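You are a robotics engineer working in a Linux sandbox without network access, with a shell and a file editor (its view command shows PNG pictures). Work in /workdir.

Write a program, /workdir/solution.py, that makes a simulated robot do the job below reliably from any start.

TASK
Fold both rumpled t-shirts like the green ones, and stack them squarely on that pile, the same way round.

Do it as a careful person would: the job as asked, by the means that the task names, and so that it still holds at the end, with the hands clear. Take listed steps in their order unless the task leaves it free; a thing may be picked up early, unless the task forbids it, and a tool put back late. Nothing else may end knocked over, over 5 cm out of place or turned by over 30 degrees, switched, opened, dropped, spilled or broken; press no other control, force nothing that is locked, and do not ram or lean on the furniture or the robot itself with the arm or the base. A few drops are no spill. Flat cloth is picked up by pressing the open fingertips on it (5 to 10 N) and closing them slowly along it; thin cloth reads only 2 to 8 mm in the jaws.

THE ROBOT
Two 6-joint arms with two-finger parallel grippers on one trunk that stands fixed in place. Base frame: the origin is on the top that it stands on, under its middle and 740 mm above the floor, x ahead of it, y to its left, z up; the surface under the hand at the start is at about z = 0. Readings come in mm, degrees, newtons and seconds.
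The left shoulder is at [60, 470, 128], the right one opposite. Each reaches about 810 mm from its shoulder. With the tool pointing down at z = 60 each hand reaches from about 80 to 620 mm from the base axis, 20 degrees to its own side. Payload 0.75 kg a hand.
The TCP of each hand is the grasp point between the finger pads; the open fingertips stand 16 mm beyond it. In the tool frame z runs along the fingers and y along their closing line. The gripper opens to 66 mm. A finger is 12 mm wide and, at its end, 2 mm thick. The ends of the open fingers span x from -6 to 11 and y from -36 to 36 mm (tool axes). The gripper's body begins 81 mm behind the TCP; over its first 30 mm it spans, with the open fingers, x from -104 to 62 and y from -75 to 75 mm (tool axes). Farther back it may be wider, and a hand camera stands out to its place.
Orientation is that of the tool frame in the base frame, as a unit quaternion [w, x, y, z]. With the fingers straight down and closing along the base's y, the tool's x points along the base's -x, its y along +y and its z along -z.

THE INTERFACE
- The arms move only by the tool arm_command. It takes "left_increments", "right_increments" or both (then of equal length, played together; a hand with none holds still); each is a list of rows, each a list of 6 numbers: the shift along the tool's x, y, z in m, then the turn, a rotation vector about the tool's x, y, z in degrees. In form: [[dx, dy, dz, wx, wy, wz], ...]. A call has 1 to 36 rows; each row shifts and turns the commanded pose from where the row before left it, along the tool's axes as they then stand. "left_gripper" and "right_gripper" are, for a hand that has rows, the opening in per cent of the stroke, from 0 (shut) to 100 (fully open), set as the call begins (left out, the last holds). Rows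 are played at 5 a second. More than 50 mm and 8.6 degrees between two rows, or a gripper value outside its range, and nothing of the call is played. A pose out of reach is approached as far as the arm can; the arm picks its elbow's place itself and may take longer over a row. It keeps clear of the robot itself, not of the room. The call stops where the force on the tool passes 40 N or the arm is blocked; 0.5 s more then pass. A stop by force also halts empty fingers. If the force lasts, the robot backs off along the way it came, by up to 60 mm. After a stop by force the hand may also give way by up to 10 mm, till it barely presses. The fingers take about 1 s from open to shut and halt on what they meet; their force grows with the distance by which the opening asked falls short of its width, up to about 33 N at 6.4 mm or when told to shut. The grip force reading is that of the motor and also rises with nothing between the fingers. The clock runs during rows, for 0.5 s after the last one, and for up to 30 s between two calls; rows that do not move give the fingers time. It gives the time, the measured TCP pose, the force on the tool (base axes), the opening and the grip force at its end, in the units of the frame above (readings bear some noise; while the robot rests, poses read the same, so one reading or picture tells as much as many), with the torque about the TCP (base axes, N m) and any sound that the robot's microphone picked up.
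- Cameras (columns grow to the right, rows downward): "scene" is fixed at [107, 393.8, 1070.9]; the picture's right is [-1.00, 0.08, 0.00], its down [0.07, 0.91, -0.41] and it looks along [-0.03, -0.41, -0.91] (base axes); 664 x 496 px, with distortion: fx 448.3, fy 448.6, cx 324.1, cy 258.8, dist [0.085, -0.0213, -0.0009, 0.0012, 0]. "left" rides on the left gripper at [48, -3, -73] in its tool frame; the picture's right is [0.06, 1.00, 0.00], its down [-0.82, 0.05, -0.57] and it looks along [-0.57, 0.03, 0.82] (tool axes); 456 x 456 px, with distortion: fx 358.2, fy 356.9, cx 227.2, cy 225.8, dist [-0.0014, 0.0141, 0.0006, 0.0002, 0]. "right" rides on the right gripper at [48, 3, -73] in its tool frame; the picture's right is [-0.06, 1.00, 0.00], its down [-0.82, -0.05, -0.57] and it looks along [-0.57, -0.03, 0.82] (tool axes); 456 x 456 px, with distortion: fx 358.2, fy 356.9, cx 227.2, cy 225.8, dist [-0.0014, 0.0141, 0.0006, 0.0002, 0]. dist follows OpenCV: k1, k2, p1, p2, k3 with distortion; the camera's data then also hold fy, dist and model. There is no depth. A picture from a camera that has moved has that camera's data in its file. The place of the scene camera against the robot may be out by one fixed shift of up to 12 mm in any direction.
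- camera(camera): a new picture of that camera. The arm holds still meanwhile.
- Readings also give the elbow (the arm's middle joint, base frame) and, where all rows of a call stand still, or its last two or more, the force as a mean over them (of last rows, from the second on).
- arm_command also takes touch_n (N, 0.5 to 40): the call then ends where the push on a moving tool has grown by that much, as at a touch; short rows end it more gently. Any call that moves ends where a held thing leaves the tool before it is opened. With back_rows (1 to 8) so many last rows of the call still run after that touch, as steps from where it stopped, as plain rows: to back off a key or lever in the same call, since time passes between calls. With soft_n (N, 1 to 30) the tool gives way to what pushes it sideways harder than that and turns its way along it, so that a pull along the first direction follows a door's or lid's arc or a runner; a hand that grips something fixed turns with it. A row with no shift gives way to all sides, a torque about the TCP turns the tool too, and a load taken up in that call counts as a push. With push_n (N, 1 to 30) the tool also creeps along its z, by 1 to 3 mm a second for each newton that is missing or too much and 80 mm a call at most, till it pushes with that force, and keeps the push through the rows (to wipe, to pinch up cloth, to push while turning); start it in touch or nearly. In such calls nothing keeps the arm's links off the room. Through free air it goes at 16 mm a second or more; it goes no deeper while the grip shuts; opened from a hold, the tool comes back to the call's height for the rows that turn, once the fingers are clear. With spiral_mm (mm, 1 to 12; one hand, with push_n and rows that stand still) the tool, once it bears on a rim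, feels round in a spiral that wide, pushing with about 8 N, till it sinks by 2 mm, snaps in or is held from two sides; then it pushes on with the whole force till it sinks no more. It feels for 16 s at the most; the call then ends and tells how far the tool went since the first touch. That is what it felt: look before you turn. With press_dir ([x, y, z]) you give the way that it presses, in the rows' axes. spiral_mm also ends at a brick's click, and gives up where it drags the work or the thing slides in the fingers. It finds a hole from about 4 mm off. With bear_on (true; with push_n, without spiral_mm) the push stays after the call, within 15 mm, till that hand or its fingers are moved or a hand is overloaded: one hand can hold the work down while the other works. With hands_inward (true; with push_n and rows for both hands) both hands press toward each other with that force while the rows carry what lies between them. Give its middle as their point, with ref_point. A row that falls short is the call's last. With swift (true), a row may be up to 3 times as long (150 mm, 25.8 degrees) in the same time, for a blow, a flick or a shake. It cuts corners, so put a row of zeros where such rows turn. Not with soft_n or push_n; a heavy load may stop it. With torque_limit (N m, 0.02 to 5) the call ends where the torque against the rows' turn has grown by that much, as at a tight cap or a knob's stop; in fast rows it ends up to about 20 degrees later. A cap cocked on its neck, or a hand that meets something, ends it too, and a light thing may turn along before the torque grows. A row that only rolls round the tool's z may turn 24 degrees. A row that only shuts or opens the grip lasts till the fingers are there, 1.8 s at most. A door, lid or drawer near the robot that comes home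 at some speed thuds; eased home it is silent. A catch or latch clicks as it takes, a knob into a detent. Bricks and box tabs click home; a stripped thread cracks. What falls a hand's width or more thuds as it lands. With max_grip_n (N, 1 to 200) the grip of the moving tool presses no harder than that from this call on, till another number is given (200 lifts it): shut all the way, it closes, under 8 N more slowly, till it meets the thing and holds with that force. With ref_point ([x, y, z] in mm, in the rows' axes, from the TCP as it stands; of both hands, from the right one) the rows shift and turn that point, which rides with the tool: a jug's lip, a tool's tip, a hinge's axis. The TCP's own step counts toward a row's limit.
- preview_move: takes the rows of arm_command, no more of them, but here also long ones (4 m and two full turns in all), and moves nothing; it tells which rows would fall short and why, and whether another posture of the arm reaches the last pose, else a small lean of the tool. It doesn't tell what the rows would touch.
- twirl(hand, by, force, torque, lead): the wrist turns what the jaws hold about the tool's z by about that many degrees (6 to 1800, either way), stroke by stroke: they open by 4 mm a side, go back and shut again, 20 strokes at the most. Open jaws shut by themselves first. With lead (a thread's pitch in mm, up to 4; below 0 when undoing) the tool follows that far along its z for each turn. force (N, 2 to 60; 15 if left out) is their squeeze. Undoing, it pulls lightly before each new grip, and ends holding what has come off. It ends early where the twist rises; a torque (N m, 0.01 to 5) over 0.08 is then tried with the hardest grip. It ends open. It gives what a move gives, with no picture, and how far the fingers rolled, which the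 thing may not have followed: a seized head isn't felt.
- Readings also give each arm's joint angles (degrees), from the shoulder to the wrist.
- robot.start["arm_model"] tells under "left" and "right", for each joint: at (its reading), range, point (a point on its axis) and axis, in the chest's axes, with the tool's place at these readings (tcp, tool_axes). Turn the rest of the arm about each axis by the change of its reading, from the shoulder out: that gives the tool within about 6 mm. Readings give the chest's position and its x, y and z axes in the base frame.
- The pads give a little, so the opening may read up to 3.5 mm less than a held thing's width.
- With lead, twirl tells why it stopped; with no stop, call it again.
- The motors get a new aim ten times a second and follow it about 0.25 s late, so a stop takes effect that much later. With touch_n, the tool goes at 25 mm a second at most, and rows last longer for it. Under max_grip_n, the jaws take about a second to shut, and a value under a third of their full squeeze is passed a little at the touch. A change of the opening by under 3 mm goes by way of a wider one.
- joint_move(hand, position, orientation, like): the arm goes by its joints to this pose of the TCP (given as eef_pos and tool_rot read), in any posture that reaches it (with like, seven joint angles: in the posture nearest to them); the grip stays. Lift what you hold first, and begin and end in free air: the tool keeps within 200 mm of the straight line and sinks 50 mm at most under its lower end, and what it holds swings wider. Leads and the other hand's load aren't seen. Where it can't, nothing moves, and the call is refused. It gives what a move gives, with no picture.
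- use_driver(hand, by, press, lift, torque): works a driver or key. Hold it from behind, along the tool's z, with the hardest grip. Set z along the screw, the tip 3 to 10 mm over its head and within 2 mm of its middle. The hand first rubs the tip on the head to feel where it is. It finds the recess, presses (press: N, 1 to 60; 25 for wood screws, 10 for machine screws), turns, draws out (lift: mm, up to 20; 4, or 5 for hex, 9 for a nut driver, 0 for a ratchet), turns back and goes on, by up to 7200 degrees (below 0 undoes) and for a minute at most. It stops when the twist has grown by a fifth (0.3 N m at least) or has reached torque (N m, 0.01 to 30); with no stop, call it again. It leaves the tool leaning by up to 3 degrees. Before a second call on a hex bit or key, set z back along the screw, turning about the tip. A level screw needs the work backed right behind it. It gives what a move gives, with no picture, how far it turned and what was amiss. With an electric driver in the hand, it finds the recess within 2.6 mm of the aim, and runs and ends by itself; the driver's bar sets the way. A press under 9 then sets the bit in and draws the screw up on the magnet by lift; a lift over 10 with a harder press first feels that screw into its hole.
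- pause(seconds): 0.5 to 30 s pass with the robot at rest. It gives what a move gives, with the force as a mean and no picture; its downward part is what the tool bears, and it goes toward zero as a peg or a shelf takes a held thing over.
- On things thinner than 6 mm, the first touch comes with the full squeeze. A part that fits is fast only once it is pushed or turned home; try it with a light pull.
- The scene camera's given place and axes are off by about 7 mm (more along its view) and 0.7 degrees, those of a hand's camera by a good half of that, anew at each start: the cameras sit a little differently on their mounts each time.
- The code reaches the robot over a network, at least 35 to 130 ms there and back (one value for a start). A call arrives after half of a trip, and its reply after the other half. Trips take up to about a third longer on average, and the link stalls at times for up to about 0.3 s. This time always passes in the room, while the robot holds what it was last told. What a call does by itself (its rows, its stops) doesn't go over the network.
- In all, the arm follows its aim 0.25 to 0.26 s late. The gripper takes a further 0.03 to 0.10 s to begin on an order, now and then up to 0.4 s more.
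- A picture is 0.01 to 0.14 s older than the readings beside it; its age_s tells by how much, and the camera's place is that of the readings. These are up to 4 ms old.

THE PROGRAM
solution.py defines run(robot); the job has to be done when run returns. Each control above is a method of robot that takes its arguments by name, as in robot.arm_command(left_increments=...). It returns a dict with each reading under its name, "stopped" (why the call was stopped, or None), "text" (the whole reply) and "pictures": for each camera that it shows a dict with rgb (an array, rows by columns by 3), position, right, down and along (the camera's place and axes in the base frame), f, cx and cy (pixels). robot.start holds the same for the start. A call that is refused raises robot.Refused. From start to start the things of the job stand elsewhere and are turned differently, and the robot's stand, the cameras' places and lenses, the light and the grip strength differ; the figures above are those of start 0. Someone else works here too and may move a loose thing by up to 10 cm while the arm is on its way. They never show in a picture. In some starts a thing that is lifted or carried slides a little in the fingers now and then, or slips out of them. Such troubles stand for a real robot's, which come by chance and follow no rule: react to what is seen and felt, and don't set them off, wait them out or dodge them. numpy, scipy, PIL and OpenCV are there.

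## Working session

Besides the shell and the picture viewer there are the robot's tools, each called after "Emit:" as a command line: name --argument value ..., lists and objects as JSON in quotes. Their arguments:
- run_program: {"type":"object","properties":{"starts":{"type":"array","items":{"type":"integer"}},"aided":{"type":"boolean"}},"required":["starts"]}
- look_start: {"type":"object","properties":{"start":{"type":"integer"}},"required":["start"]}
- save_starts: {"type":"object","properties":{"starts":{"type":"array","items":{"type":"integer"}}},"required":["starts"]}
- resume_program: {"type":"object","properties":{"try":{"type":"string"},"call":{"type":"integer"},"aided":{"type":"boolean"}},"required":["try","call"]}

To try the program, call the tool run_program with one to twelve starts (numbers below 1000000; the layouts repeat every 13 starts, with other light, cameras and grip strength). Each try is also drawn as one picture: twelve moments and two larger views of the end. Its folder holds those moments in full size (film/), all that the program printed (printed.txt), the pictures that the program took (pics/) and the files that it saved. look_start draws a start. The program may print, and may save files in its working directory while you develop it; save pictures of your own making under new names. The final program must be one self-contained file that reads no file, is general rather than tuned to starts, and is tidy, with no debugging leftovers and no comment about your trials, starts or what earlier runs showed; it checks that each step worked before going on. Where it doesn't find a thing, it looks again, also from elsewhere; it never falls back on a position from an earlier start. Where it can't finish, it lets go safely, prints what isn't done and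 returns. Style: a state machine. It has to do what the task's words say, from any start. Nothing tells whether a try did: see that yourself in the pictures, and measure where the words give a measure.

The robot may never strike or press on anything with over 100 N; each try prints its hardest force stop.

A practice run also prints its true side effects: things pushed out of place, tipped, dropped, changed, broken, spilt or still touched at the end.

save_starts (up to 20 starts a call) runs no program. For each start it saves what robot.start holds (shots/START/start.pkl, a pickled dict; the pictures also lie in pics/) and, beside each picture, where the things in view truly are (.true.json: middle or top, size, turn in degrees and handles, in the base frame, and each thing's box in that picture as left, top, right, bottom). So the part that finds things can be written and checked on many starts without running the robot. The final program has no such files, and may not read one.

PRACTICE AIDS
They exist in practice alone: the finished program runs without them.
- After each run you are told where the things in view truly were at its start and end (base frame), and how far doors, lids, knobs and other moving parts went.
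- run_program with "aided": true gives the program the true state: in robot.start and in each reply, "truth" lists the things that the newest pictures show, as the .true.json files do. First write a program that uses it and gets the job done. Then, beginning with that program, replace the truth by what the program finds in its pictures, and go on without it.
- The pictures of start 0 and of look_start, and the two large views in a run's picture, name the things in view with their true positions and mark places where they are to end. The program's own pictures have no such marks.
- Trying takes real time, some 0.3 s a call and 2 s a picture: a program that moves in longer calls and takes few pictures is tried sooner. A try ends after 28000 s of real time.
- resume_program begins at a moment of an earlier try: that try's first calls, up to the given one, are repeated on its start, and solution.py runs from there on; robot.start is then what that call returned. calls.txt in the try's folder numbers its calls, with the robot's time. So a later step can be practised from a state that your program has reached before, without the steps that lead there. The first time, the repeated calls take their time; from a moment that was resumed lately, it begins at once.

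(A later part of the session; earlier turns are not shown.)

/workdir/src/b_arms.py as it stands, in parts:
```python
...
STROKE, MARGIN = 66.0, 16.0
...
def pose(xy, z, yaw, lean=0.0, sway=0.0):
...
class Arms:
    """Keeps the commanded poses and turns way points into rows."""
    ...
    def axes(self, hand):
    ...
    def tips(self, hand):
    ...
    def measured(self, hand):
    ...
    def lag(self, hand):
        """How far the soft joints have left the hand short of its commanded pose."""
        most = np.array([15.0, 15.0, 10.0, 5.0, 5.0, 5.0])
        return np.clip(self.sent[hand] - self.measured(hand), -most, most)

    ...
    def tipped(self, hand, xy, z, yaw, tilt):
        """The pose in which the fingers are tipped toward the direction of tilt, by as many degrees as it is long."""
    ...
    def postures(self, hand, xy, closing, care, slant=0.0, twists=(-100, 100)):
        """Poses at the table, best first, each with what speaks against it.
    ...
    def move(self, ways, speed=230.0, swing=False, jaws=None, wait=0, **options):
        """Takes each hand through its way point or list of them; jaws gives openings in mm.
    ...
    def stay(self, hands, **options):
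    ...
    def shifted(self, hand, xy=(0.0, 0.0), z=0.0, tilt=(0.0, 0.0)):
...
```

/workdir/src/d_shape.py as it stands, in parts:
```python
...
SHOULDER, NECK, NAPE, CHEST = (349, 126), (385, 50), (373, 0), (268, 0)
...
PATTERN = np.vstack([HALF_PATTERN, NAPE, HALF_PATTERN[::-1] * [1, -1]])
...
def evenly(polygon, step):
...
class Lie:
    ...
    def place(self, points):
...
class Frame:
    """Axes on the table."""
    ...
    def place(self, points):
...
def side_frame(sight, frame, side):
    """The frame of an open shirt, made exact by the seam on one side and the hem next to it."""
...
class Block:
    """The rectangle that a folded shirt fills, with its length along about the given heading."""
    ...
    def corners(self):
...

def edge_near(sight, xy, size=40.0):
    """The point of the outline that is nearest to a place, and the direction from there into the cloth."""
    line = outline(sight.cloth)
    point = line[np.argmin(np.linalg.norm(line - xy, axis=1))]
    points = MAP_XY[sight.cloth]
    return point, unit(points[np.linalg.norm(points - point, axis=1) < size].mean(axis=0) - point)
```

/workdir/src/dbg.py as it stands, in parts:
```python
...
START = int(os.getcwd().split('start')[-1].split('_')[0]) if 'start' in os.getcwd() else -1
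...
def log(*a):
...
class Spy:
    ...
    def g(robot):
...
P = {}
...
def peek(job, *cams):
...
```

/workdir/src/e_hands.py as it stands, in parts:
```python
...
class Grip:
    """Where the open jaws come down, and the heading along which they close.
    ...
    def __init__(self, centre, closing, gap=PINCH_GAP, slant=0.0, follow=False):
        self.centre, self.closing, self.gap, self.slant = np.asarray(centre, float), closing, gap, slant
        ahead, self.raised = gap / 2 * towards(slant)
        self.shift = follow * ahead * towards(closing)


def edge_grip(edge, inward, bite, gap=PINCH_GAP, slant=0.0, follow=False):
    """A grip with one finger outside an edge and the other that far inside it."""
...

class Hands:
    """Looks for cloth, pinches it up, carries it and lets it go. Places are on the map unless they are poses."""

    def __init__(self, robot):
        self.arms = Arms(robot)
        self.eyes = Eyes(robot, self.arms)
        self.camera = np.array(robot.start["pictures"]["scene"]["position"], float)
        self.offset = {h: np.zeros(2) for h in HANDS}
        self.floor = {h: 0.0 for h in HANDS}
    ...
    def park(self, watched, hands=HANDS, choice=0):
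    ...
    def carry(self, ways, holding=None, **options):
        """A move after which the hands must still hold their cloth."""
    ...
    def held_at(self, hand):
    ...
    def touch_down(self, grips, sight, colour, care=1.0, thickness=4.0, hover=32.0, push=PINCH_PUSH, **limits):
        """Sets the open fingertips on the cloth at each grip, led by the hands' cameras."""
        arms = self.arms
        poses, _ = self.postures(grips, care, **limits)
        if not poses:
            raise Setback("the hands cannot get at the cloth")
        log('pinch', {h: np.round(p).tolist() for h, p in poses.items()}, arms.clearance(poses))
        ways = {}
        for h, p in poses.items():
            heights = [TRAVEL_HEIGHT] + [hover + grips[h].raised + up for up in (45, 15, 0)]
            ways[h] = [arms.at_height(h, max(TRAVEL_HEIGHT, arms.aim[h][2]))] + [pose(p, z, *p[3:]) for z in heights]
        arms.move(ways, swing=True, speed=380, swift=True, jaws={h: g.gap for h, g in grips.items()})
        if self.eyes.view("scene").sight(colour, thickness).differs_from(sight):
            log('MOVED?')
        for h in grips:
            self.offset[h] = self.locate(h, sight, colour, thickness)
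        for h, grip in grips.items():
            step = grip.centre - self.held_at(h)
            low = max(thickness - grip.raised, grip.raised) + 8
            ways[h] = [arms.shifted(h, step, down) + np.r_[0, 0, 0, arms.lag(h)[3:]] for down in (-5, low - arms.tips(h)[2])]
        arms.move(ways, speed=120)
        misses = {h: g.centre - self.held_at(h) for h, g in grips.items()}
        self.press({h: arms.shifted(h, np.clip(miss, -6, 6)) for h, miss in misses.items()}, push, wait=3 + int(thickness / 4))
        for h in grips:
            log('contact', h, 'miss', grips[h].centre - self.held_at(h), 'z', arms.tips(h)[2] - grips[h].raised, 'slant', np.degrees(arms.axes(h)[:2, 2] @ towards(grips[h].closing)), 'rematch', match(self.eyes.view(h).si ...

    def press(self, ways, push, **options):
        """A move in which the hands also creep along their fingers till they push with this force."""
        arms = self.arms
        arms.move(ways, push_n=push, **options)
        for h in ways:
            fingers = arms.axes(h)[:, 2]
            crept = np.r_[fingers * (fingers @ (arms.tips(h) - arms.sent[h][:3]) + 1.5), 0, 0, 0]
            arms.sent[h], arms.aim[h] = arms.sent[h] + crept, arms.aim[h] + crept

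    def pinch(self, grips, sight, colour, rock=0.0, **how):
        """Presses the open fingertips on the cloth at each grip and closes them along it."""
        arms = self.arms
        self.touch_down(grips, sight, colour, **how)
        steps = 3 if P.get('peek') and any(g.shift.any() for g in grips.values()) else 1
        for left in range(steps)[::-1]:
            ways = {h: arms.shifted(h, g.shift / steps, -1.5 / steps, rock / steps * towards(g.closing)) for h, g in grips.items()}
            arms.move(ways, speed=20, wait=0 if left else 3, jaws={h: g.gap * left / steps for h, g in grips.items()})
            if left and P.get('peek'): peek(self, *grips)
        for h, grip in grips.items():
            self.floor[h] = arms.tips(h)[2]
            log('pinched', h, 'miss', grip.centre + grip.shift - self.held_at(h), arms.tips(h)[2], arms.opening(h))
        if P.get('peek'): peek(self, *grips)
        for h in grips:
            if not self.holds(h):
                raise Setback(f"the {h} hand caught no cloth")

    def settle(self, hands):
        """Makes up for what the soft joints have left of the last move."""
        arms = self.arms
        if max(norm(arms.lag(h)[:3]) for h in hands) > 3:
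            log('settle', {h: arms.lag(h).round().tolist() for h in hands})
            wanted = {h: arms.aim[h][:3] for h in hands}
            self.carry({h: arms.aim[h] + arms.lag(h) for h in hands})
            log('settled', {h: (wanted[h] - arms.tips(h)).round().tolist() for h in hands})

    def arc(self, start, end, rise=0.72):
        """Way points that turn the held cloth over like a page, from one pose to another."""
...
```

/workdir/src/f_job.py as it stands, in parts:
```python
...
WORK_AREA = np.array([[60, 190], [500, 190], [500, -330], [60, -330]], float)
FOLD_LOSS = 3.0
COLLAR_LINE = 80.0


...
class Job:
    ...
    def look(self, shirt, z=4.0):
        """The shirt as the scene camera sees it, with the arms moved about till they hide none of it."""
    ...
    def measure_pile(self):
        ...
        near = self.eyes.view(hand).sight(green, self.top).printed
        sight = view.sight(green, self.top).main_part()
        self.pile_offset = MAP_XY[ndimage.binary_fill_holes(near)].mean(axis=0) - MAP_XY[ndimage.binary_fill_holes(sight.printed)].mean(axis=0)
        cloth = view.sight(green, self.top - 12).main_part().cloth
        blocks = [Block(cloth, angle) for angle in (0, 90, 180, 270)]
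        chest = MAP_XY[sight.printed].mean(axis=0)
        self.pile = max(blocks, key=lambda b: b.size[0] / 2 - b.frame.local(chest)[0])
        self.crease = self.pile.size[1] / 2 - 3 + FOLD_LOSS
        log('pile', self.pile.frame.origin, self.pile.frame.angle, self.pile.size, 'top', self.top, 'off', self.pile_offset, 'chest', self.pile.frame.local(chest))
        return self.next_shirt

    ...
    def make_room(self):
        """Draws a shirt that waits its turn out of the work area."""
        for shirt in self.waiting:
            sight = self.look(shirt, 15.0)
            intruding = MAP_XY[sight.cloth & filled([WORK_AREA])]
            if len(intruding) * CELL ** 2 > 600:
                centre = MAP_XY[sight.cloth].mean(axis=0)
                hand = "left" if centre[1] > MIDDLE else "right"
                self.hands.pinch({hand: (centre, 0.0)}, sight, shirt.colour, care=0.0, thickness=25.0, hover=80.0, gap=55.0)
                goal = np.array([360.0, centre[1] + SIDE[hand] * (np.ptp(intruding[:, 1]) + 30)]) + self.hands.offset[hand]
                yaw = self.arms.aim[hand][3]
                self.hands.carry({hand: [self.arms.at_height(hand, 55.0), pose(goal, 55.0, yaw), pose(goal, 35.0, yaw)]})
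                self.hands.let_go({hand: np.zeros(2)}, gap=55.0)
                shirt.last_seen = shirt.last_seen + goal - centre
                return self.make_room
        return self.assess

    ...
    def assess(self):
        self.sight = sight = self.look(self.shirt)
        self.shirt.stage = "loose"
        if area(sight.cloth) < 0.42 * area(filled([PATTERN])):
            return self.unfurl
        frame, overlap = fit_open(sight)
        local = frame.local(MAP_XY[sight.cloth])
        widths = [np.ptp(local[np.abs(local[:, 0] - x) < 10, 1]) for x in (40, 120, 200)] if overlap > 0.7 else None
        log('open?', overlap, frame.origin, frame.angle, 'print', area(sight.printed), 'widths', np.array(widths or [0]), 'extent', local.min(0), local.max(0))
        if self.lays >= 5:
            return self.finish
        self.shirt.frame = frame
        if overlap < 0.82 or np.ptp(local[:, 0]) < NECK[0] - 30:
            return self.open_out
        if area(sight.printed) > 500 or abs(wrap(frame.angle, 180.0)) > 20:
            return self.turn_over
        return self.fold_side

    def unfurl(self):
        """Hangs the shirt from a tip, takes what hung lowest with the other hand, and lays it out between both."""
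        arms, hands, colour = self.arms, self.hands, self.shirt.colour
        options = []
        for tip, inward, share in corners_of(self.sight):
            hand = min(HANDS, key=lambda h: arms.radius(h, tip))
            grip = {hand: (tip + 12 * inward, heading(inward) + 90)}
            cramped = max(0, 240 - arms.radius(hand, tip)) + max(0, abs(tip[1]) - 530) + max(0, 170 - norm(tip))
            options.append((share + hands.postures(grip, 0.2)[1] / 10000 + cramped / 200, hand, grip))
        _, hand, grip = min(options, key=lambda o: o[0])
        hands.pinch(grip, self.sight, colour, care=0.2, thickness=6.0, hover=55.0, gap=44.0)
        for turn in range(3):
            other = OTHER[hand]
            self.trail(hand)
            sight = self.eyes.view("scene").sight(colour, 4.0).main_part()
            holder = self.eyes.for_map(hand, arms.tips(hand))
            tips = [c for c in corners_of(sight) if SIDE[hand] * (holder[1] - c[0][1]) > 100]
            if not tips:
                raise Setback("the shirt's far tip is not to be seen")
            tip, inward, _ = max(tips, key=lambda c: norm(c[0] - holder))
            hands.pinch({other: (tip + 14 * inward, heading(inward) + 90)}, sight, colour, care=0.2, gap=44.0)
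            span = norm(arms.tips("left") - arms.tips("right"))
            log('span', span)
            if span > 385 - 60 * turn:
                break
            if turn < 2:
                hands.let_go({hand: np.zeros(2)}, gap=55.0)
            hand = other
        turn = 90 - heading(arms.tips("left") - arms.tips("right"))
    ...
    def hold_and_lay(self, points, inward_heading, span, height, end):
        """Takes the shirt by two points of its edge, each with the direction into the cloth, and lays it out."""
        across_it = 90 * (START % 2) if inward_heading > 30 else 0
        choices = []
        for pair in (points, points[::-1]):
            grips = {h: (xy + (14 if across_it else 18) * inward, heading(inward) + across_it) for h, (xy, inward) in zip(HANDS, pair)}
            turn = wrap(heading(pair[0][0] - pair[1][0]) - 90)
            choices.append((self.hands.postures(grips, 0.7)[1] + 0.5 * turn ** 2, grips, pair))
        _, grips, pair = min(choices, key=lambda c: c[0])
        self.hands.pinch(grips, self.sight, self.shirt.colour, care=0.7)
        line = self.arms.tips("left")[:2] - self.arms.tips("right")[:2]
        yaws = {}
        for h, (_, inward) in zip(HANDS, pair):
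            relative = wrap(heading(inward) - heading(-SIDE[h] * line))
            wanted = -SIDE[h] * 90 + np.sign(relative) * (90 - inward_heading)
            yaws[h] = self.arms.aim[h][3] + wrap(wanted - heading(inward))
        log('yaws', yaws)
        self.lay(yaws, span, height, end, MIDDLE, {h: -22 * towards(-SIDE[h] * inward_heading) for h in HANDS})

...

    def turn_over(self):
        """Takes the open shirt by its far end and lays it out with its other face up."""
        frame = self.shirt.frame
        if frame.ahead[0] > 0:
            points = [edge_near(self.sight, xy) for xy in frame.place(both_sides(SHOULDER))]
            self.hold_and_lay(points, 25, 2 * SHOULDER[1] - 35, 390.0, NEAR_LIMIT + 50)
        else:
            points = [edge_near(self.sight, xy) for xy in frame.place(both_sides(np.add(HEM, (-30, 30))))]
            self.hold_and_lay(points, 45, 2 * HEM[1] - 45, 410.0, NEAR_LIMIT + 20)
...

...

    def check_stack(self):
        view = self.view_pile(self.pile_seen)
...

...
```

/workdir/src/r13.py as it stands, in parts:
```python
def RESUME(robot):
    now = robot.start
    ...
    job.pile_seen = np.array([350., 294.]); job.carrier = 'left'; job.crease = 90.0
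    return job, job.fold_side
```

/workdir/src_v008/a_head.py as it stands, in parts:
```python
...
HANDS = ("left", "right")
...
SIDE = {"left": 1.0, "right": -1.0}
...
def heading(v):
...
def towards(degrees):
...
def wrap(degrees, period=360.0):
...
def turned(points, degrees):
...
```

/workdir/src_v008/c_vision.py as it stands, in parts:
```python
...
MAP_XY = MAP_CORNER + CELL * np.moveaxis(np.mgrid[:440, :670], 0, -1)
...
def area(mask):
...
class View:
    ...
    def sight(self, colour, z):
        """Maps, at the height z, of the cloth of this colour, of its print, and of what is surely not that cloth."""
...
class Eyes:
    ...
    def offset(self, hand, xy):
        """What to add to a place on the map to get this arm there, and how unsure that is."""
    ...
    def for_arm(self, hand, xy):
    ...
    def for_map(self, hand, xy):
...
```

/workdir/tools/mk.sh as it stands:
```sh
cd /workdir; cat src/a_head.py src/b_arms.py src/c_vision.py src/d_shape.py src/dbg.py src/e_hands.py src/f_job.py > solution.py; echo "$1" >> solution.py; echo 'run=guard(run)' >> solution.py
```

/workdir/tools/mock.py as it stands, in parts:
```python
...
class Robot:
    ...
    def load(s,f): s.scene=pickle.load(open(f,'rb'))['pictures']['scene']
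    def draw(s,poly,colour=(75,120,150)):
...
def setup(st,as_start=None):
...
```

View /workdir/pics/m1.png

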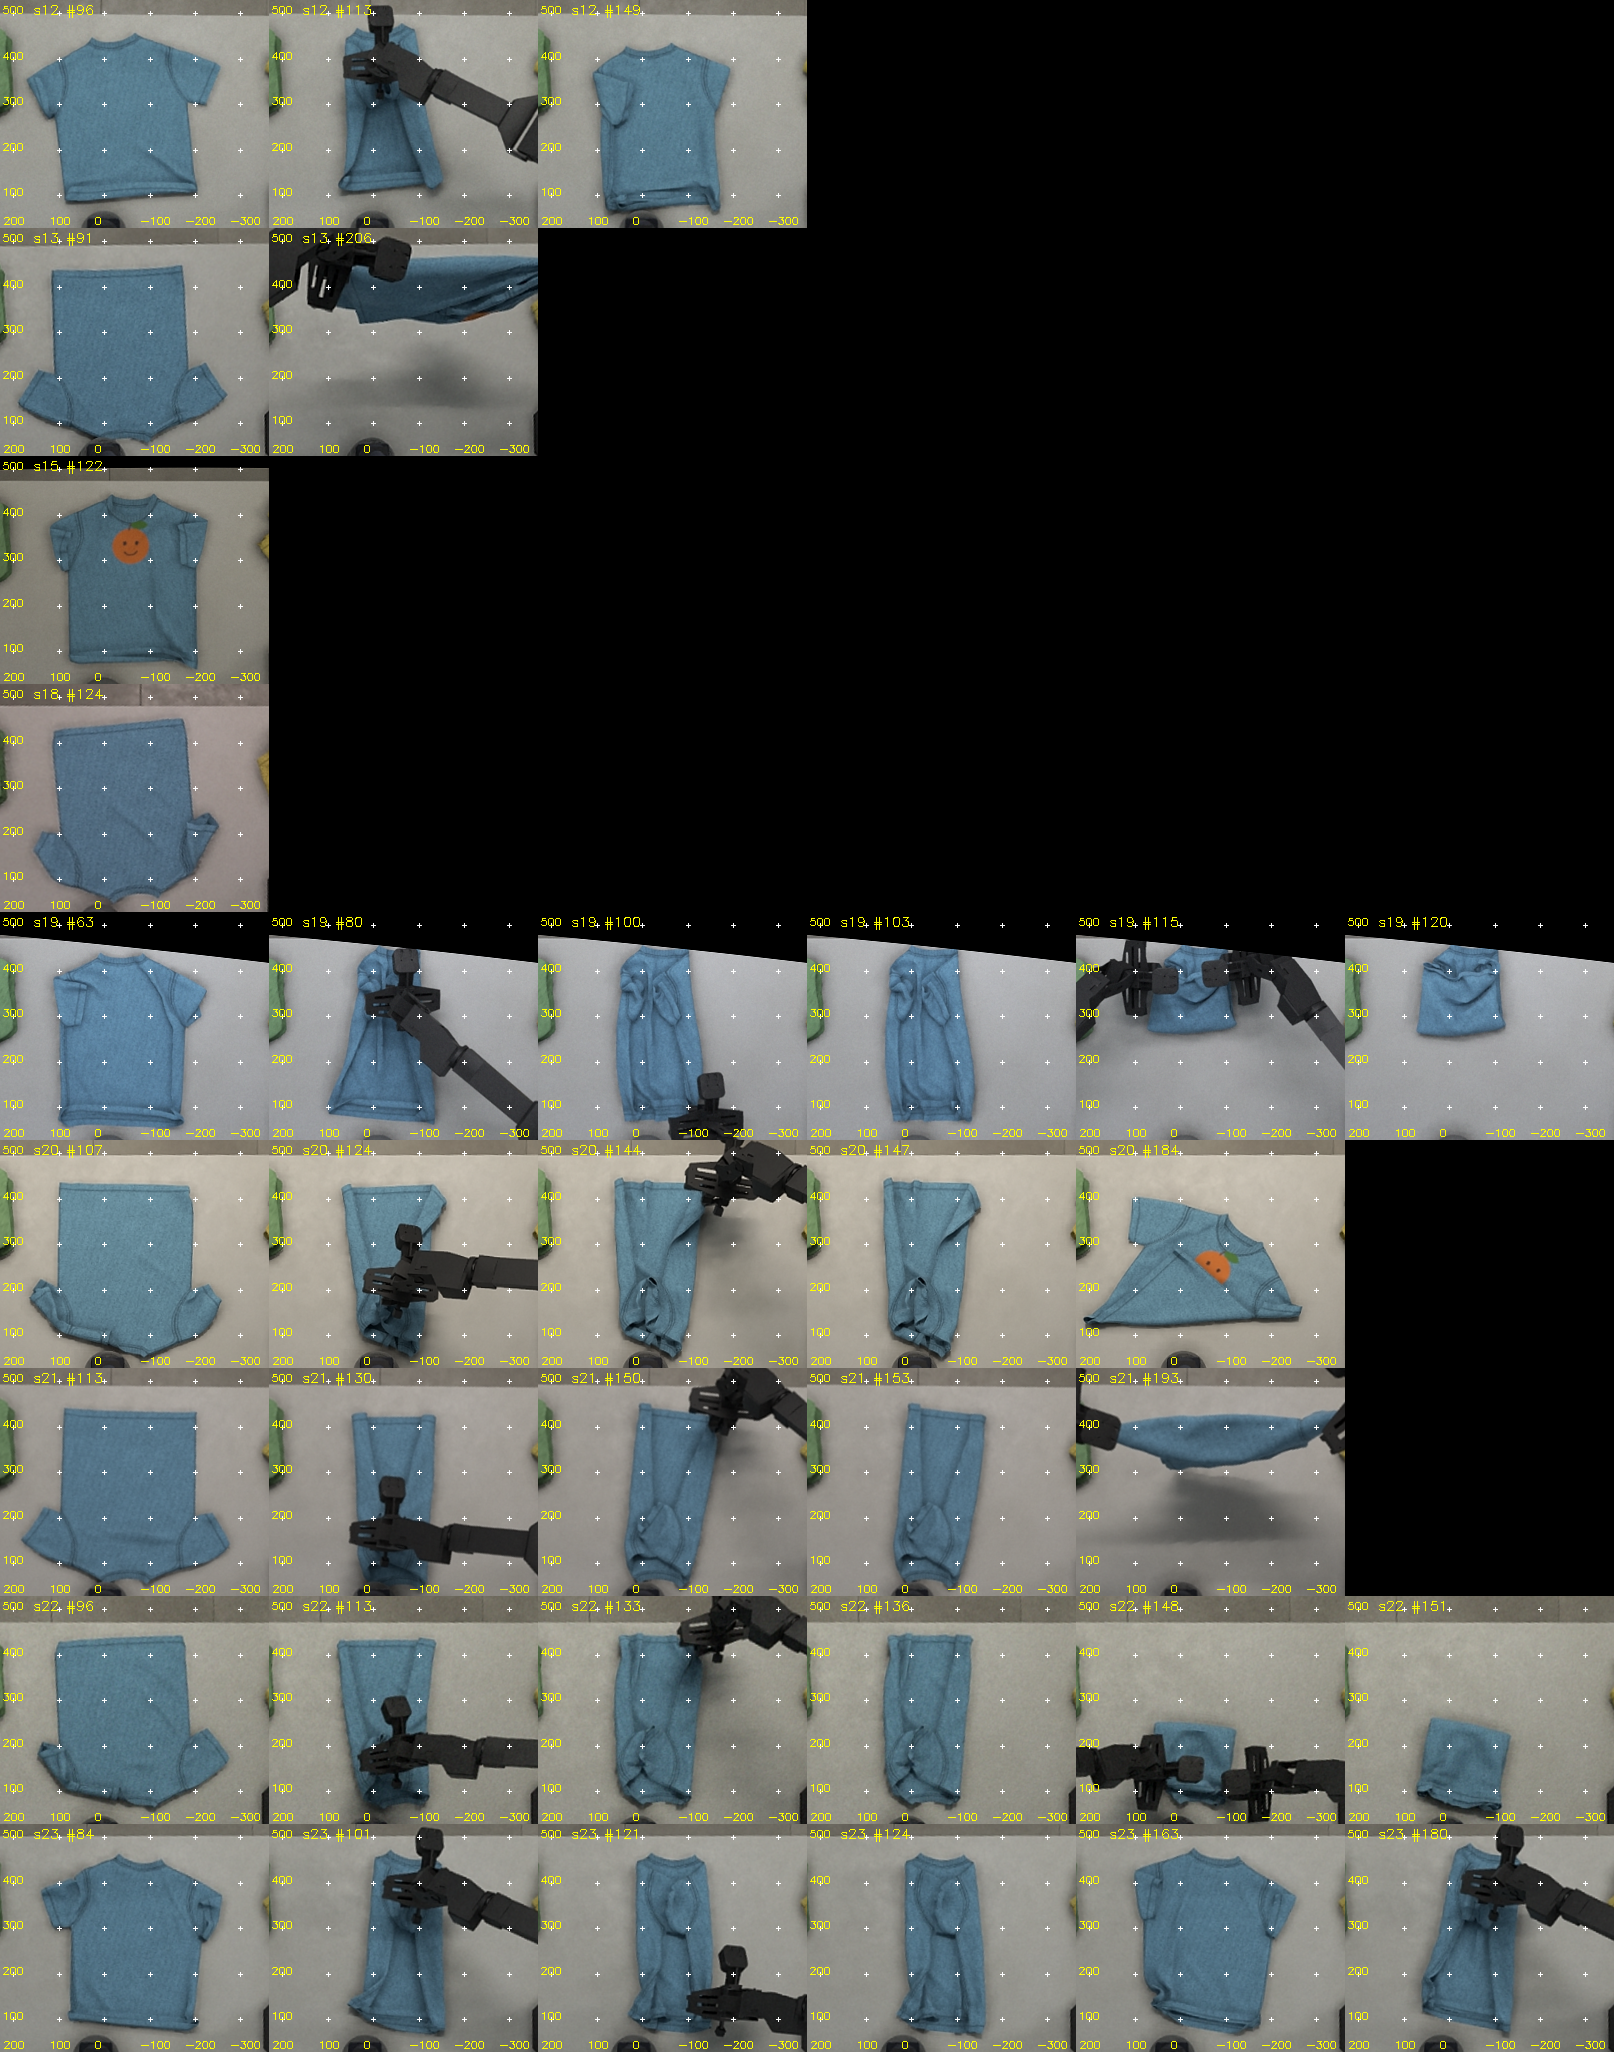

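```bash
cd /workdir; cp -r src src_v012; python3 - <<'E'
import re
def sub(path, a, b):
    s=open(path).read(); assert s.count(a)==1,(path,a,s.count(a)); open(path,'w').write(s.replace(a,b))
def between(path, a, b, new):
    s=open(path).read(); i=s.index(a); j=s.index(b,i) if b else len(s); open(path,'w').write(s[:i]+new+s[j:])
open('tools/ed.py','w').write('''def sub(path, a, b):
    path='/workdir/src/'+path; s=open(path).read(); assert s.count(a)==1,(path,a,s.count(a)); open(path,'w').write(s.replace(a,b))
def between(path, a, b, new):
    path='/workdir/src/'+path; s=open(path).read(); i=s.index(a); j=s.index(b,i) if b else len(s); open(path,'w').write(s[:i]+new+s[j:])
''')
sub('src/b_arms.py','np.array([15.0, 15.0, 10.0, 5.0, 5.0, 5.0])','np.array([22.0, 22.0, 28.0, 5.0, 5.0, 5.0])')
H='src/e_hands.py'
sub(H,"        self.shift = follow * ahead * towards(closing)\n","        self.shift = follow * ahead * towards(closing)\n        self.held = self.centre + ahead * towards(closing)\n")
between(H,"            log('contact'","\n\n    def press","            log('contact', h, 'miss', grips[h].centre - self.held_at(h), 'z', arms.tips(h)[2] - grips[h].raised, 'slant', np.degrees(arms.axes(h)[:2, 2] @ towards(grips[h].closing)))\n        if P.get('peek'): peek(self, *grips)")
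between(H,"        steps = 3 if","        for h, grip in grips.items():\n            self.floor","""        arms.move({h: arms.shifted(h, 1.2 * g.shift, -1.5, rock * towards(g.closing)) for h, g in grips.items()},
                  speed=30, wait=3, jaws={h: 0.0 for h in grips})
""")
between(H,"    def settle",None,'''    def trace(self, ways, holding=None, **options):
        """Goes through the way points one by one, each time making up for the lag of the soft joints."""
        arms = self.arms
        for points in zip(*ways.values()):
            lags = {h: np.maximum(arms.lag(h), [-99, -99, 0, -99, -99, -99]) for h in ways}
            self.carry({h: p + lags[h] for h, p in zip(ways, points)}, holding, **options)
            log('   traced', {h: (p - arms.measured(h)).round().astype(int).tolist() for h, p in zip(ways, points)})
            if P.get('peek', 0) > 1: peek(self)

    def let_go(self, wipes, gap=22.0):
        """Opens the jaws and draws each hand off low in its direction, which brushes the pinched edge flat."""
        arms = self.arms
        ways = {h: [arms.measured(h) + np.r_[share * wipe, 0, 0, 0, 0] for share in (0.5, 1)] for h, wipe in wipes.items()}
        arms.stay(wipes, jaws={h: gap for h in wipes})
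        if any(wipe.any() for wipe in wipes.values()):
            self.trace(ways, [], speed=120)
        arms.move({h: arms.shifted(h, 0.3 * wipe, 70) for h, wipe in wipes.items()})
''')
J='src/f_job.py'
sub(J,"COLLAR_LINE = 80.0\n","BOARD_HEADING, STRIP_HEADING = 85.0, 40.0\nSHOULDER_HOLD, HEM_INSET = 108.0, 22.0\n")
sub(J,"        log('pile', ","        self.board = Frame((220.0, self.pile.corners()[:, 1].min() + self.pile_offset[1] - NECK[0] - 14), BOARD_HEADING)\n        log('pile', ")
sub(J,"self.hands.pinch({hand: (centre, 0.0)}, sight, shirt.colour, care=0.0, thickness=25.0, hover=80.0, gap=55.0)","self.hands.pinch({hand: Grip(centre, 0.0, 55.0)}, sight, shirt.colour, care=0.0, thickness=25.0, hover=80.0)")
sub(J,"grip = {hand: (tip + 12 * inward, heading(inward) + 90)}","grip = {hand: Grip(tip + 12 * inward, heading(inward) + 90, 44.0)}")
sub(J,"hands.pinch({other: (tip + 14 * inward, heading(inward) + 90)}, sight, colour, care=0.2, gap=44.0)","hands.pinch({other: Grip(tip + 14 * inward, heading(inward) + 90, 44.0)}, sight, colour, care=0.2)")
sub(J,"        across_it = 90 * (START % 2) if inward_heading > 30 else 0\n","")
sub(J,"{h: (xy + (14 if across_it else 18) * inward, heading(inward) + across_it) for h","{h: Grip(xy + 16 * inward, heading(inward) + 90) for h")
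between(J,"        if overlap < 0.82 or","    def unfurl",'''        if overlap < 0.8:
            return self.open_out
        rises = [reach(local, 0, side * NECK[1]) - reach(local, 0, side * SHOULDER[1]) for side in (1, -1)]
        log('rises', np.array(rises))
        if min(rises) < 15:
            return self.open_out
        if area(sight.printed) > 500 or abs(wrap(frame.angle - self.board.angle)) > 15:
            return self.spread
        return self.fold_side

''')
between(J,"    def turn_over","    def check_stack",'''    def spread(self):
        """Takes the open shirt by its shoulders and drapes it, face down, along the table beside the pile."""
        arms, hands, frame = self.arms, self.hands, self.shirt.frame
        board = Frame(self.eyes.for_map(self.carrier, self.board.origin), self.board.angle)
        local = frame.local(MAP_XY[self.sight.cloth])
        face = -1 if area(self.sight.printed) > 500 else 1
        choices = []
        for side in (1, -1):
            asides = {h: side * SIDE[h] * SHOULDER_HOLD for h in HANDS}
            grips = {h: edge_grip(frame.place((reach(local, 0, v), v)), -frame.ahead, 27.0, slant=3.0) for h, v in asides.items()}
            line = 90 + wrap(frame.angle + side * 90 - 90)
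            choices.append((hands.postures(grips, 1.5)[1] + 1e6 * (abs(line - 90) > 110), grips, line, board.angle + side * face * 90))
        _, grips, line, new_line = min(choices, key=lambda c: c[0])
        hands.pinch(grips, self.sight, self.shirt.colour, care=1.5)
        yaws = {h: arms.aim[h][3] - line - wrap(arms.aim[h][3] - line, 180.0) for h in HANDS}

        def stations(width, *rows):
            return {h: [pose(self.eyes.for_arm(h, centre + SIDE[h] * width / 2 * towards(angle)), hands.floor[h] + z, yaws[h] + angle, 22.0)
                        for centre, z, angle in rows] for h in HANDS}

        width = 2 * SHOULDER_HOLD - 4
        drop = np.interp(SHOULDER_HOLD, (NECK[1], SHOULDER[1]), (NECK[0], SHOULDER[0])) - 27
        hands.carry(stations(width - 10, (frame.place((drop - 70, 0)), 130, line), (HANGING_PLACE, drop + 60, (line + new_line) / 2),
                             (board.place((60, -25)), drop + 50, new_line)))
        if P.get('peek'): peek(self, 'scene')
        hands.trace(stations(width, (board.place((-35, -5)), drop + 25, new_line)), wait=2)
        hands.trace(stations(width, (board.place((40, 0)), drop - 70, new_line), (board.place((200, 0)), 105, new_line),
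                             (board.place((drop - 20, 0)), 30, new_line), (board.place((drop, 0)), 10, new_line)), speed=200)
        hands.let_go({h: 40 * board.ahead for h in HANDS})
        self.shirt.last_seen = board.place(evenly(PATTERN, 40.0))
        self.shirt.sides_folded = 0
        self.lays += 1
        return self.assess

    # -------- folding

    def fold_side(self):
        """Takes a cuff and the corner of the hem below it, and turns that side over onto the back."""
        arms, hands, shirt = self.arms, self.hands, self.shirt
        side = (-1, 1)[shirt.sides_folded]
        if shirt.sides_folded:
            self.sight = self.look(shirt)
        shirt.frame = frame = side_frame(self.sight, shirt.frame, side)
        log('frame', frame.origin, frame.angle)
        local = frame.local(MAP_XY[self.sight.cloth])
        log('other side', np.array([reach(local, 1, u, -side) for u in (20, 100, 200, 300)]))
        inward = -side * frame.aside
        grips = {h: edge_grip(frame.place((u, reach(local, 1, u, side))), inward, 30.0, gap=36.0, slant=3.0, follow=True)
                 for h, u in zip(HANDS, (288.0, 22.0))}
        hands.pinch(grips, self.sight, shirt.colour, care=2.0)
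        if P.get('peek'): peek(self, 'scene')
        ways = {}
        for h, grip in grips.items():
            flap = side * frame.local(grip.held)[1] - self.crease
            height = hands.floor[h] + 15 + 5 * shirt.sides_folded * (h == "left")
            end = arms.tipped(h, grip.held + 2 * flap * inward + hands.offset[h], height, arms.aim[h][3], arms.tilt(h) - 25 * inward)
            ways[h] = arc(arms.measured(h), end, 0.62 * flap + 18)
        hands.trace(ways, speed=160)
        hands.let_go({h: 30 * inward for h in HANDS})
        shirt.sides_folded += 1
        return self.fold_side if shirt.sides_folded < 2 else self.swing_strip

    def look_at_strip(self):
        self.sight = self.look(self.shirt, 8.0)
        strip = Block(self.sight.cloth, self.shirt.frame.angle)
        local = strip.frame.local(MAP_XY[self.sight.cloth])
        log('strip', strip.frame.origin, strip.frame.angle, strip.size, strip.sticks_out, strip.full, np.array([[reach(local, 1, u, s) for u in (-160, -80, 0, 80, 140)] for s in (1, -1)]))
        return strip

    def swing_strip(self):
        """Slides the strip round under the open fingertips, to where both hands get at its shoulders."""
        arms, hands = self.arms, self.hands
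        frame = self.look_at_strip().frame
        spots = {h: (SIDE[h] * 135.0, 0.0) for h in HANDS}
        hands.touch_down({h: Grip(frame.place(spots[h]), frame.angle + 90, STROKE) for h in HANDS}, self.sight, self.shirt.colour,
                         thickness=12.0, hover=45.0, push=3.0)
        turn = wrap(STRIP_HEADING - frame.angle)
        ways = {h: [] for h in HANDS}
        for share in (0.1, 0.4, 0.7, 1):
            goal = Frame(frame.origin + share * (STRIP_PLACE - frame.origin), frame.angle + share * turn)
            for h in HANDS:
                ways[h].append(arms.shifted(h, goal.place(1.04 * np.array(spots[h])) - frame.place(spots[h])) + [0, 0, 0, share * turn, 0, 0])
        hands.press(ways, 3.0, speed=80)
        if P.get('peek'): peek(self)
        arms.move({h: arms.shifted(h, z=70) for h in HANDS})
        self.shirt.frame = goal
        return self.stack

    # -------- stacking

    def stack(self):
        """Lifts the strip by its shoulders, lays its lower half on the pile, and the upper half back over that."""
        arms, hands = self.arms, self.hands
        strip = self.look_at_strip()
        frame = strip.frame
        local = frame.local(MAP_XY[self.sight.cloth])
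        hem, neck = np.percentile(local[:, 0], [0.5, 99.9])
        grips = {}
        for h in HANDS:
            aside = reach(local, 1, neck - 50, SIDE[h]) - SIDE[h] * 18
            grips[h] = edge_grip(frame.place((reach(local, 0, aside), aside)), -frame.ahead, 30.0, gap=40.0, slant=7.0, follow=True)
        hands.pinch(grips, self.sight, self.shirt.colour, care=2.0, thickness=8.0, push=4.0, twists=(-60, 110))
        goal = Frame(self.pile.frame.origin + self.pile_offset, self.pile.frame.angle + 180)
        turn = wrap(goal.angle - frame.angle)
        held = {h: frame.local(grips[h].held) for h in HANDS}
        along = (held["left"][0] + held["right"][0]) / 2
        drop, top = along - hem, self.top + 18 * len(self.stacked)
        first, last = HEM_INSET - self.pile.size[0] / 2, neck - along - self.pile.size[0] / 2
        fold = (first + last + drop) / 2
        start, tilts = {h: arms.measured(h) for h in HANDS}, {h: arms.tilt(h) for h in HANDS}
        log('drape', held, drop, first, fold, last)

        def stations(*rows):
            ways = {h: [] for h in HANDS}
            for (u, z, tilt), h in itertools.product(rows, HANDS):
                xy = goal.place(held[h] + (u - along, 0)) + hands.offset[h] - hands.offset[self.carrier]
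                p = arms.tipped(h, xy, top + z, start[h][3] + turn, turned(tilts[h], turn) + tilt * goal.ahead)
                p[5] *= h == self.carrier
                ways[h].append(p)
            return ways

        hands.carry({h: [arms.shifted(h, -0.2 * drop * frame.ahead, 0.45 * drop), arms.shifted(h, -0.55 * drop * frame.ahead, drop + 30) * [1, 1, 1, 1, 1, 0]]
                     for h in HANDS}, speed=170)
        if P.get('peek'): peek(self)
        hands.trace(stations((first - 10, drop + 25, 0)), speed=150, wait=3)
        hands.trace(stations((first + 30, drop - 35, 0), (first + 90, drop - 100, 0), (fold - 35, fold - last, 0),
                             ((fold + last) / 2, (fold - last) / 2 + 25, 10), (last + 10, 45, 20), (last, 24, 20)), speed=130)
        hands.let_go({h: -40 * goal.ahead for h in HANDS})
        hands.park(evenly(self.pile.corners(), 30.0), ["right"])
        return self.check_stack

''')
sub(J,"FOLD_LOSS = 3.0\n","FOLD_LOSS = 3.0\nHANGING_PLACE, STRIP_PLACE = np.array([290.0, -70.0]), np.array([250.0, -105.0])\n")
sub(H,"class Hands:",'''def arc(start, end, height):
    """Way points that turn held cloth over like a page, from one pose to another."""
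    return [start + (end - start) * share + [0, 0, height * lift, 0, 0, 0]
            for share, lift in ((0.1, 0.65), (0.45, 1), (0.8, 0.7), (1, 0.15), (1, 0))]


class Hands:''')
between('src/d_shape.py','def edge_near',None,'''def reach(points, axis, at, sign=1):
    """How far the points go along one axis, toward this sign, where they cross the given value on the other."""
    off = np.abs(points[:, 1 - axis] - at)
    return sign * float(np.max(sign * points[off < off.min() + 4, axis]))
''')
sub('src/r13.py',"    return job, job.fold_side","    job.board = Frame((220, -197), BOARD_HEADING)\n    return job, job.spread")
s=open('src/dbg.py').read()+'''_move = Arms.move
def _logged(s, ways, **k):
    r = _move(s, ways, **k)
    with open('lags.txt', 'a') as f:
        for h in ways: print(json.dumps([s.robot.n, h, s.sent[h].round(2).tolist(), s.measured(h).round(2).tolist(), list(s.reading[h + '_joint angles']), 'push_n' in k]), file=f)
    return r
Arms.move = _logged
'''
open('src/dbg.py','w').write(s)
E
cat > /tmp/m3.py <<'E'
import sys;sys.path.insert(0,'/workdir/tools')
from mock import *
G,r,J,go=setup(7,13)
fs=sorted(glob.glob('/workdir/runs/007_start7/rec/*scene.pkl'));r.load(fs[0])
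for s in 'survey measure_pile next_shirt'.split(): go(s)
print(J.board.origin)
for F in (G['Frame']((440,-47),182),G['Frame']((65,-55),0)):
  for up in (0,1):
    r.draw(F.place(G['PATTERN']));go('assess')
    if up: J.sight.printed[200:220,300:320]=True
    go('spread')
F=J.board
r.load(fs[0]);r.draw(F.place(G['PATTERN']),(150,140,40));J.shirt.colour=J.waiting[0].colour;go('assess');go('fold_side')
go('fold_side')
S=np.array([[0,90],[365,90],[385,50],[385,-50],[365,-90],[0,-90]])
r.load(fs[0]);r.draw(F.place(S),(150,140,40));go('swing_strip')
r.load(fs[0]);r.draw(J.shirt.frame.place(S-[190,0]),(150,140,40));go('stack')
go('finish')
E
sh tools/mk.sh "LIMIT=1;MAXCLOCK=290"; python3 /tmp/m3.py; grep -e pinch\  -e drape -e rises /tmp/mock_start13/log.txt
```

```text
survey -> measure_pile sim 1 cpu 0.3
measure_pile -> next_shirt sim 8 cpu 0.4
next_shirt -> make_room sim 0 cpu 0.0
[ 220.         -225.78261542]
assess -> spread sim 1 cpu 0.2
   WARN clear 58 strain 25 twist 118 roll 0 {'left': [327.0, -272.0, 357.0, -185.0, 106.0, 0.0], 'right': [116.0, -250.0, 357.0, -5.0, -6.0, -0.0]}
   WARN clear 33 strain 1 twist 117 roll 0 {'left': [329.0, -197.0, 262.0, -185.0, 62.0, 0.0], 'right': [118.0, -175.0, 262.0, -5.0, 4.0, -0.0]}
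   WARN clear 7 strain 0 twist 135 roll 0 {'left': [356.0, 111.0, 13.0, -185.0, 22.0, 0.0], 'right': [145.0, 133.0, 13.0, -5.0, 22.0, -0.0]}
   WARN clear 6 strain 0 twist 136 roll 0 {'left': [358.0, 131.0, 13.0, -185.0, 22.0, 0.0], 'right': [147.0, 153.0, 13.0, -5.0, 22.0, -0.0]}
   WARN clear 6 strain 0 twist 137 roll 0 {'left': [359.0, 143.0, 83.0, -185.0, 22.0, 0.0], 'right': [148.0, 165.0, 83.0, -5.0, 22.0, -0.0]}
spread -> assess sim 23 cpu 1.2
assess -> spread sim 4 cpu 0.3
spread -> assess sim 22 cpu 1.3
assess -> spread sim 4 cpu 0.5
spread -> assess sim 22 cpu 1.0
assess -> spread sim 4 cpu 0.3
   WARN clear 59 strain 23 twist 118 roll 0 {'left': [328.0, -269.0, 357.0, -185.0, 106.0, -0.0], 'right': [116.0, -249.0, 357.0, -5.0, -6.0, 0.0]}
   WARN clear 14 strain 0 twist 124 roll 0 {'left': [344.0, -35.0, 107.0, -185.0, 22.0, -0.0], 'right': [132.0, -15.0, 107.0, -5.0, 22.0, 0.0]}
   WARN clear 8 strain 0 twist 138 roll 0 {'left': [359.0, 147.0, 83.0, -185.0, 22.0, -0.0], 'right': [147.0, 166.0, 83.0, -5.0, 23.0, 0.0]}
spread -> assess sim 23 cpu 0.8
assess -> fold_side sim 4 cpu 0.3
fold_side -> fold_side sim 16 cpu 0.6
fold_side -> SETBACK the hands cannot get at the cloth sim 2 cpu 0.2
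swing_strip -> stack sim 10 cpu 0.6
   WARN clear -13 strain 0 twist 66 roll 32 {'left': [177.0, -73.0, 373.0, -50.0, 42.0, 0.0], 'right': [268.0, -184.0, 373.0, 115.0, 5.0, 0.0]}
   WARN clear 1 strain 0 twist 59 roll 27 {'left': [284.0, 342.0, 409.0, -89.0, 12.0, -21.0], 'right': [292.0, 190.0, 409.0, 76.0, 81.0, 0.0]}
stack -> check_stack sim 32 cpu 0.8
finish -> None sim 2 cpu 0.1
[    1] rises [35.4, 34.7]
[    2] pinch {'left': [88.0, 49.0, 22.0, -88.0, 10.0, 3.0], 'right': [94.0, -167.0, 22.0, 92.0, 10.0, -1.0]} 23.11
[    3] rises [35.4, 34.7]
[    3] pinch {'left': [88.0, 46.0, 22.0, -88.0, 10.0, 3.0], 'right': [94.0, -166.0, 22.0, 92.0, 10.0, -2.0]} 19.91
[    4] rises [35.8, 34.2]
[    5] pinch {'left': [416.0, 51.0, 22.0, -90.0, 6.0, -9.0], 'right': [416.0, -162.0, 22.0, 90.0, 4.0, 10.0]} 22.63
[    6] rises [35.8, 34.2]
[    6] pinch {'left': [418.0, 52.0, 22.0, -90.0, 6.0, -9.0], 'right': [418.0, -161.0, 22.0, 90.0, 4.0, 10.0]} 23.31
[    7] rises [34.5, 35.9]
[    7] pinch {'left': [458.0, 42.0, 22.0, -95.0, 4.0, -9.0], 'right': [356.0, -215.0, 22.0, 85.0, -2.0, 2.0]} 77.04
[    8] pinch {'left': [249.0, 97.0, 22.0, -95.0, 0.0, 0.0], 'right': [226.0, -169.0, 22.0, 85.0, 0.0, 0.0]} 35.0
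[    8] pinch {'left': [338.0, 62.0, 22.0, -50.0, 21.0, -5.0], 'right': [433.0, -48.0, 22.0, 115.0, 6.0, 30.0]} 30.01
[    9] drape {'left': array([153.60611829,  73.08145593]), 'right': array([152.88459522, -72.72589053])} 343.25 -75.93 104.58 -58.15
```

```bash
cd /workdir; python3 - <<'E'
exec(open('tools/ed.py').read())
J='f_job.py'
sub(J," * [1, 1, 1, 1, 1, 0]]","]")
sub(J,"yaws[h] + angle, 22.0)","yaws[h] + angle, 27 + 5 * SIDE[h])")
sub(J,"held[h] + (u - along, 0)","held[h] + (u - along, -2 * SIDE[h])")
E
sed -i "s/^print(J.board.origin)/J.board.origin[1]=-197;J.pile=G['Block'](G['filled']([np.array([[250,204],[449,204],[449,384],[250,384]])]),180);J.pile_offset*=0/" /tmp/m3.py
sh tools/mk.sh "LIMIT=1;MAXCLOCK=290"; python3 /tmp/m3.py; grep -e pinch\  -e drape /tmp/mock_start13/log.txt | tail -5
```

```text
survey -> measure_pile sim 1 cpu 0.4
measure_pile -> next_shirt sim 8 cpu 0.5
next_shirt -> make_room sim 0 cpu 0.0
assess -> spread sim 1 cpu 0.3
   WARN clear 54 strain 0 twist 118 roll 0 {'left': [327.0, -243.0, 357.0, -185.0, 104.0, 0.0], 'right': [116.0, -221.0, 357.0, -5.0, 0.0, -0.0]}
spread -> assess sim 23 cpu 0.8
assess -> spread sim 4 cpu 0.2
spread -> assess sim 22 cpu 0.8
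assess -> spread sim 4 cpu 0.2
spread -> assess sim 22 cpu 0.8
assess -> spread sim 4 cpu 0.2
spread -> assess sim 23 cpu 0.8
assess -> fold_side sim 4 cpu 0.3
fold_side -> fold_side sim 16 cpu 0.6
fold_side -> swing_strip sim 19 cpu 0.7
swing_strip -> stack sim 13 cpu 0.6
stack -> check_stack sim 33 cpu 0.7
finish -> None sim 2 cpu 0.1
[    6] pinch {'left': [457.0, 69.0, 22.0, -95.0, 4.0, -10.0], 'right': [358.0, -188.0, 22.0, 85.0, -2.0, 2.0]} 75.93
[    6] pinch {'left': [35.0, 104.0, 22.0, -95.0, 20.0, 3.0], 'right': [88.0, -163.0, 22.0, 85.0, 0.0, -3.0]} 22.12
[    7] pinch {'left': [251.0, 125.0, 22.0, -95.0, 0.0, 0.0], 'right': [227.0, -141.0, 22.0, 85.0, 0.0, 0.0]} 35.42
[    8] pinch {'left': [339.0, 61.0, 22.0, -50.0, 21.0, -5.0], 'right': [433.0, -48.0, 22.0, 115.0, 5.0, 30.0]} 29.77
[    8] drape {'left': array([153.60611829,  73.08145593]), 'right': array([152.88459522, -72.72589053])} 343.25 -79.0 101.51 -61.22
```

```bash
cd /workdir; sh tools/mk.sh "$(cat src/r13.py)
LIMIT=1;MAXCLOCK=330;P=dict(peek=2,stop=('open_out','unfurl'))"
```

```text
(no output)
```

Emit:
resume_program --try "008_start13" --call 91

```text
start 13: the program ran to its end; ended at 299 s after 206 calls; force stops 0; side effects: none; picture: runs/013_start13/film.png
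truly, at the start (base frame, mm): yellow t-shirt middle [265.0, -373.0, 22.0], its own corners (two of the hem, then the upper outer ends) [[300.0, -359.0, 6.0], [317.0, -372.0, 2.0], [253.0, -318.0, 3.0], [328.0, -432.0, 1.0]], the middle of its top edge [220.0, -383.0, 4.0], 25% lying open; blue t-shirt middle [33.0, 242.0, 22.0], its own corners (two of the hem, then the upper outer ends) [[116.0, 265.0, 2.0], [22.0, 325.0, 1.0], [-33.0, 300.0, 1.0], [145.0, 197.0, 1.0]], the middle of its top edge [-28.0, 232.0, 2.0], 25% lying open; folded green t-shirt middle [350.0, 294.0, 30.0], turned 91.0 degrees; folded green t-shirt middle [344.0, 288.0, 10.0], turned 89.0 degrees; grey plug middle [433.0, -706.0, 6.0], turned 0.0 degrees; red plug middle [292.0, -699.0, 7.0], turned 0.0 degrees; blue plug middle [386.0, -731.0, 7.0], turned 0.0 degrees; black plug middle [339.0, -741.0, 6.0], turned 0.0 degrees
truly, at the end (base frame, mm): yellow t-shirt middle [335.0, -473.0, 20.0], its own corners (two of the hem, then the upper outer ends) [[361.0, -454.0, 6.0], [376.0, -466.0, 2.0], [329.0, -401.0, 2.0], [389.0, -524.0, 1.0]], the middle of its top edge [279.0, -472.0, 4.0], 25% lying open; blue t-shirt middle [329.0, 297.0, 60.0], its own corners (two of the hem, then the upper outer ends) [[249.0, 263.0, 37.0], [249.0, 378.0, 2.0], [320.0, 306.0, 63.0], [364.0, 207.0, 73.0]], the middle of its top edge [269.0, 269.0, 54.0], 24% lying open; folded green t-shirt middle [350.0, 294.0, 30.0], turned 91.0 degrees; folded green t-shirt middle [344.0, 288.0, 10.0], turned 89.0 degrees; grey plug middle [433.0, -706.0, 6.0], turned 0.0 degrees; red plug middle [292.0, -699.0, 7.0], turned 0.0 degrees; blue plug middle [386.0, -731.0, 7.0], turned 0.0 degrees; black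 plug middle [339.0, -741.0, 6.0], turned 0.0 degrees
```

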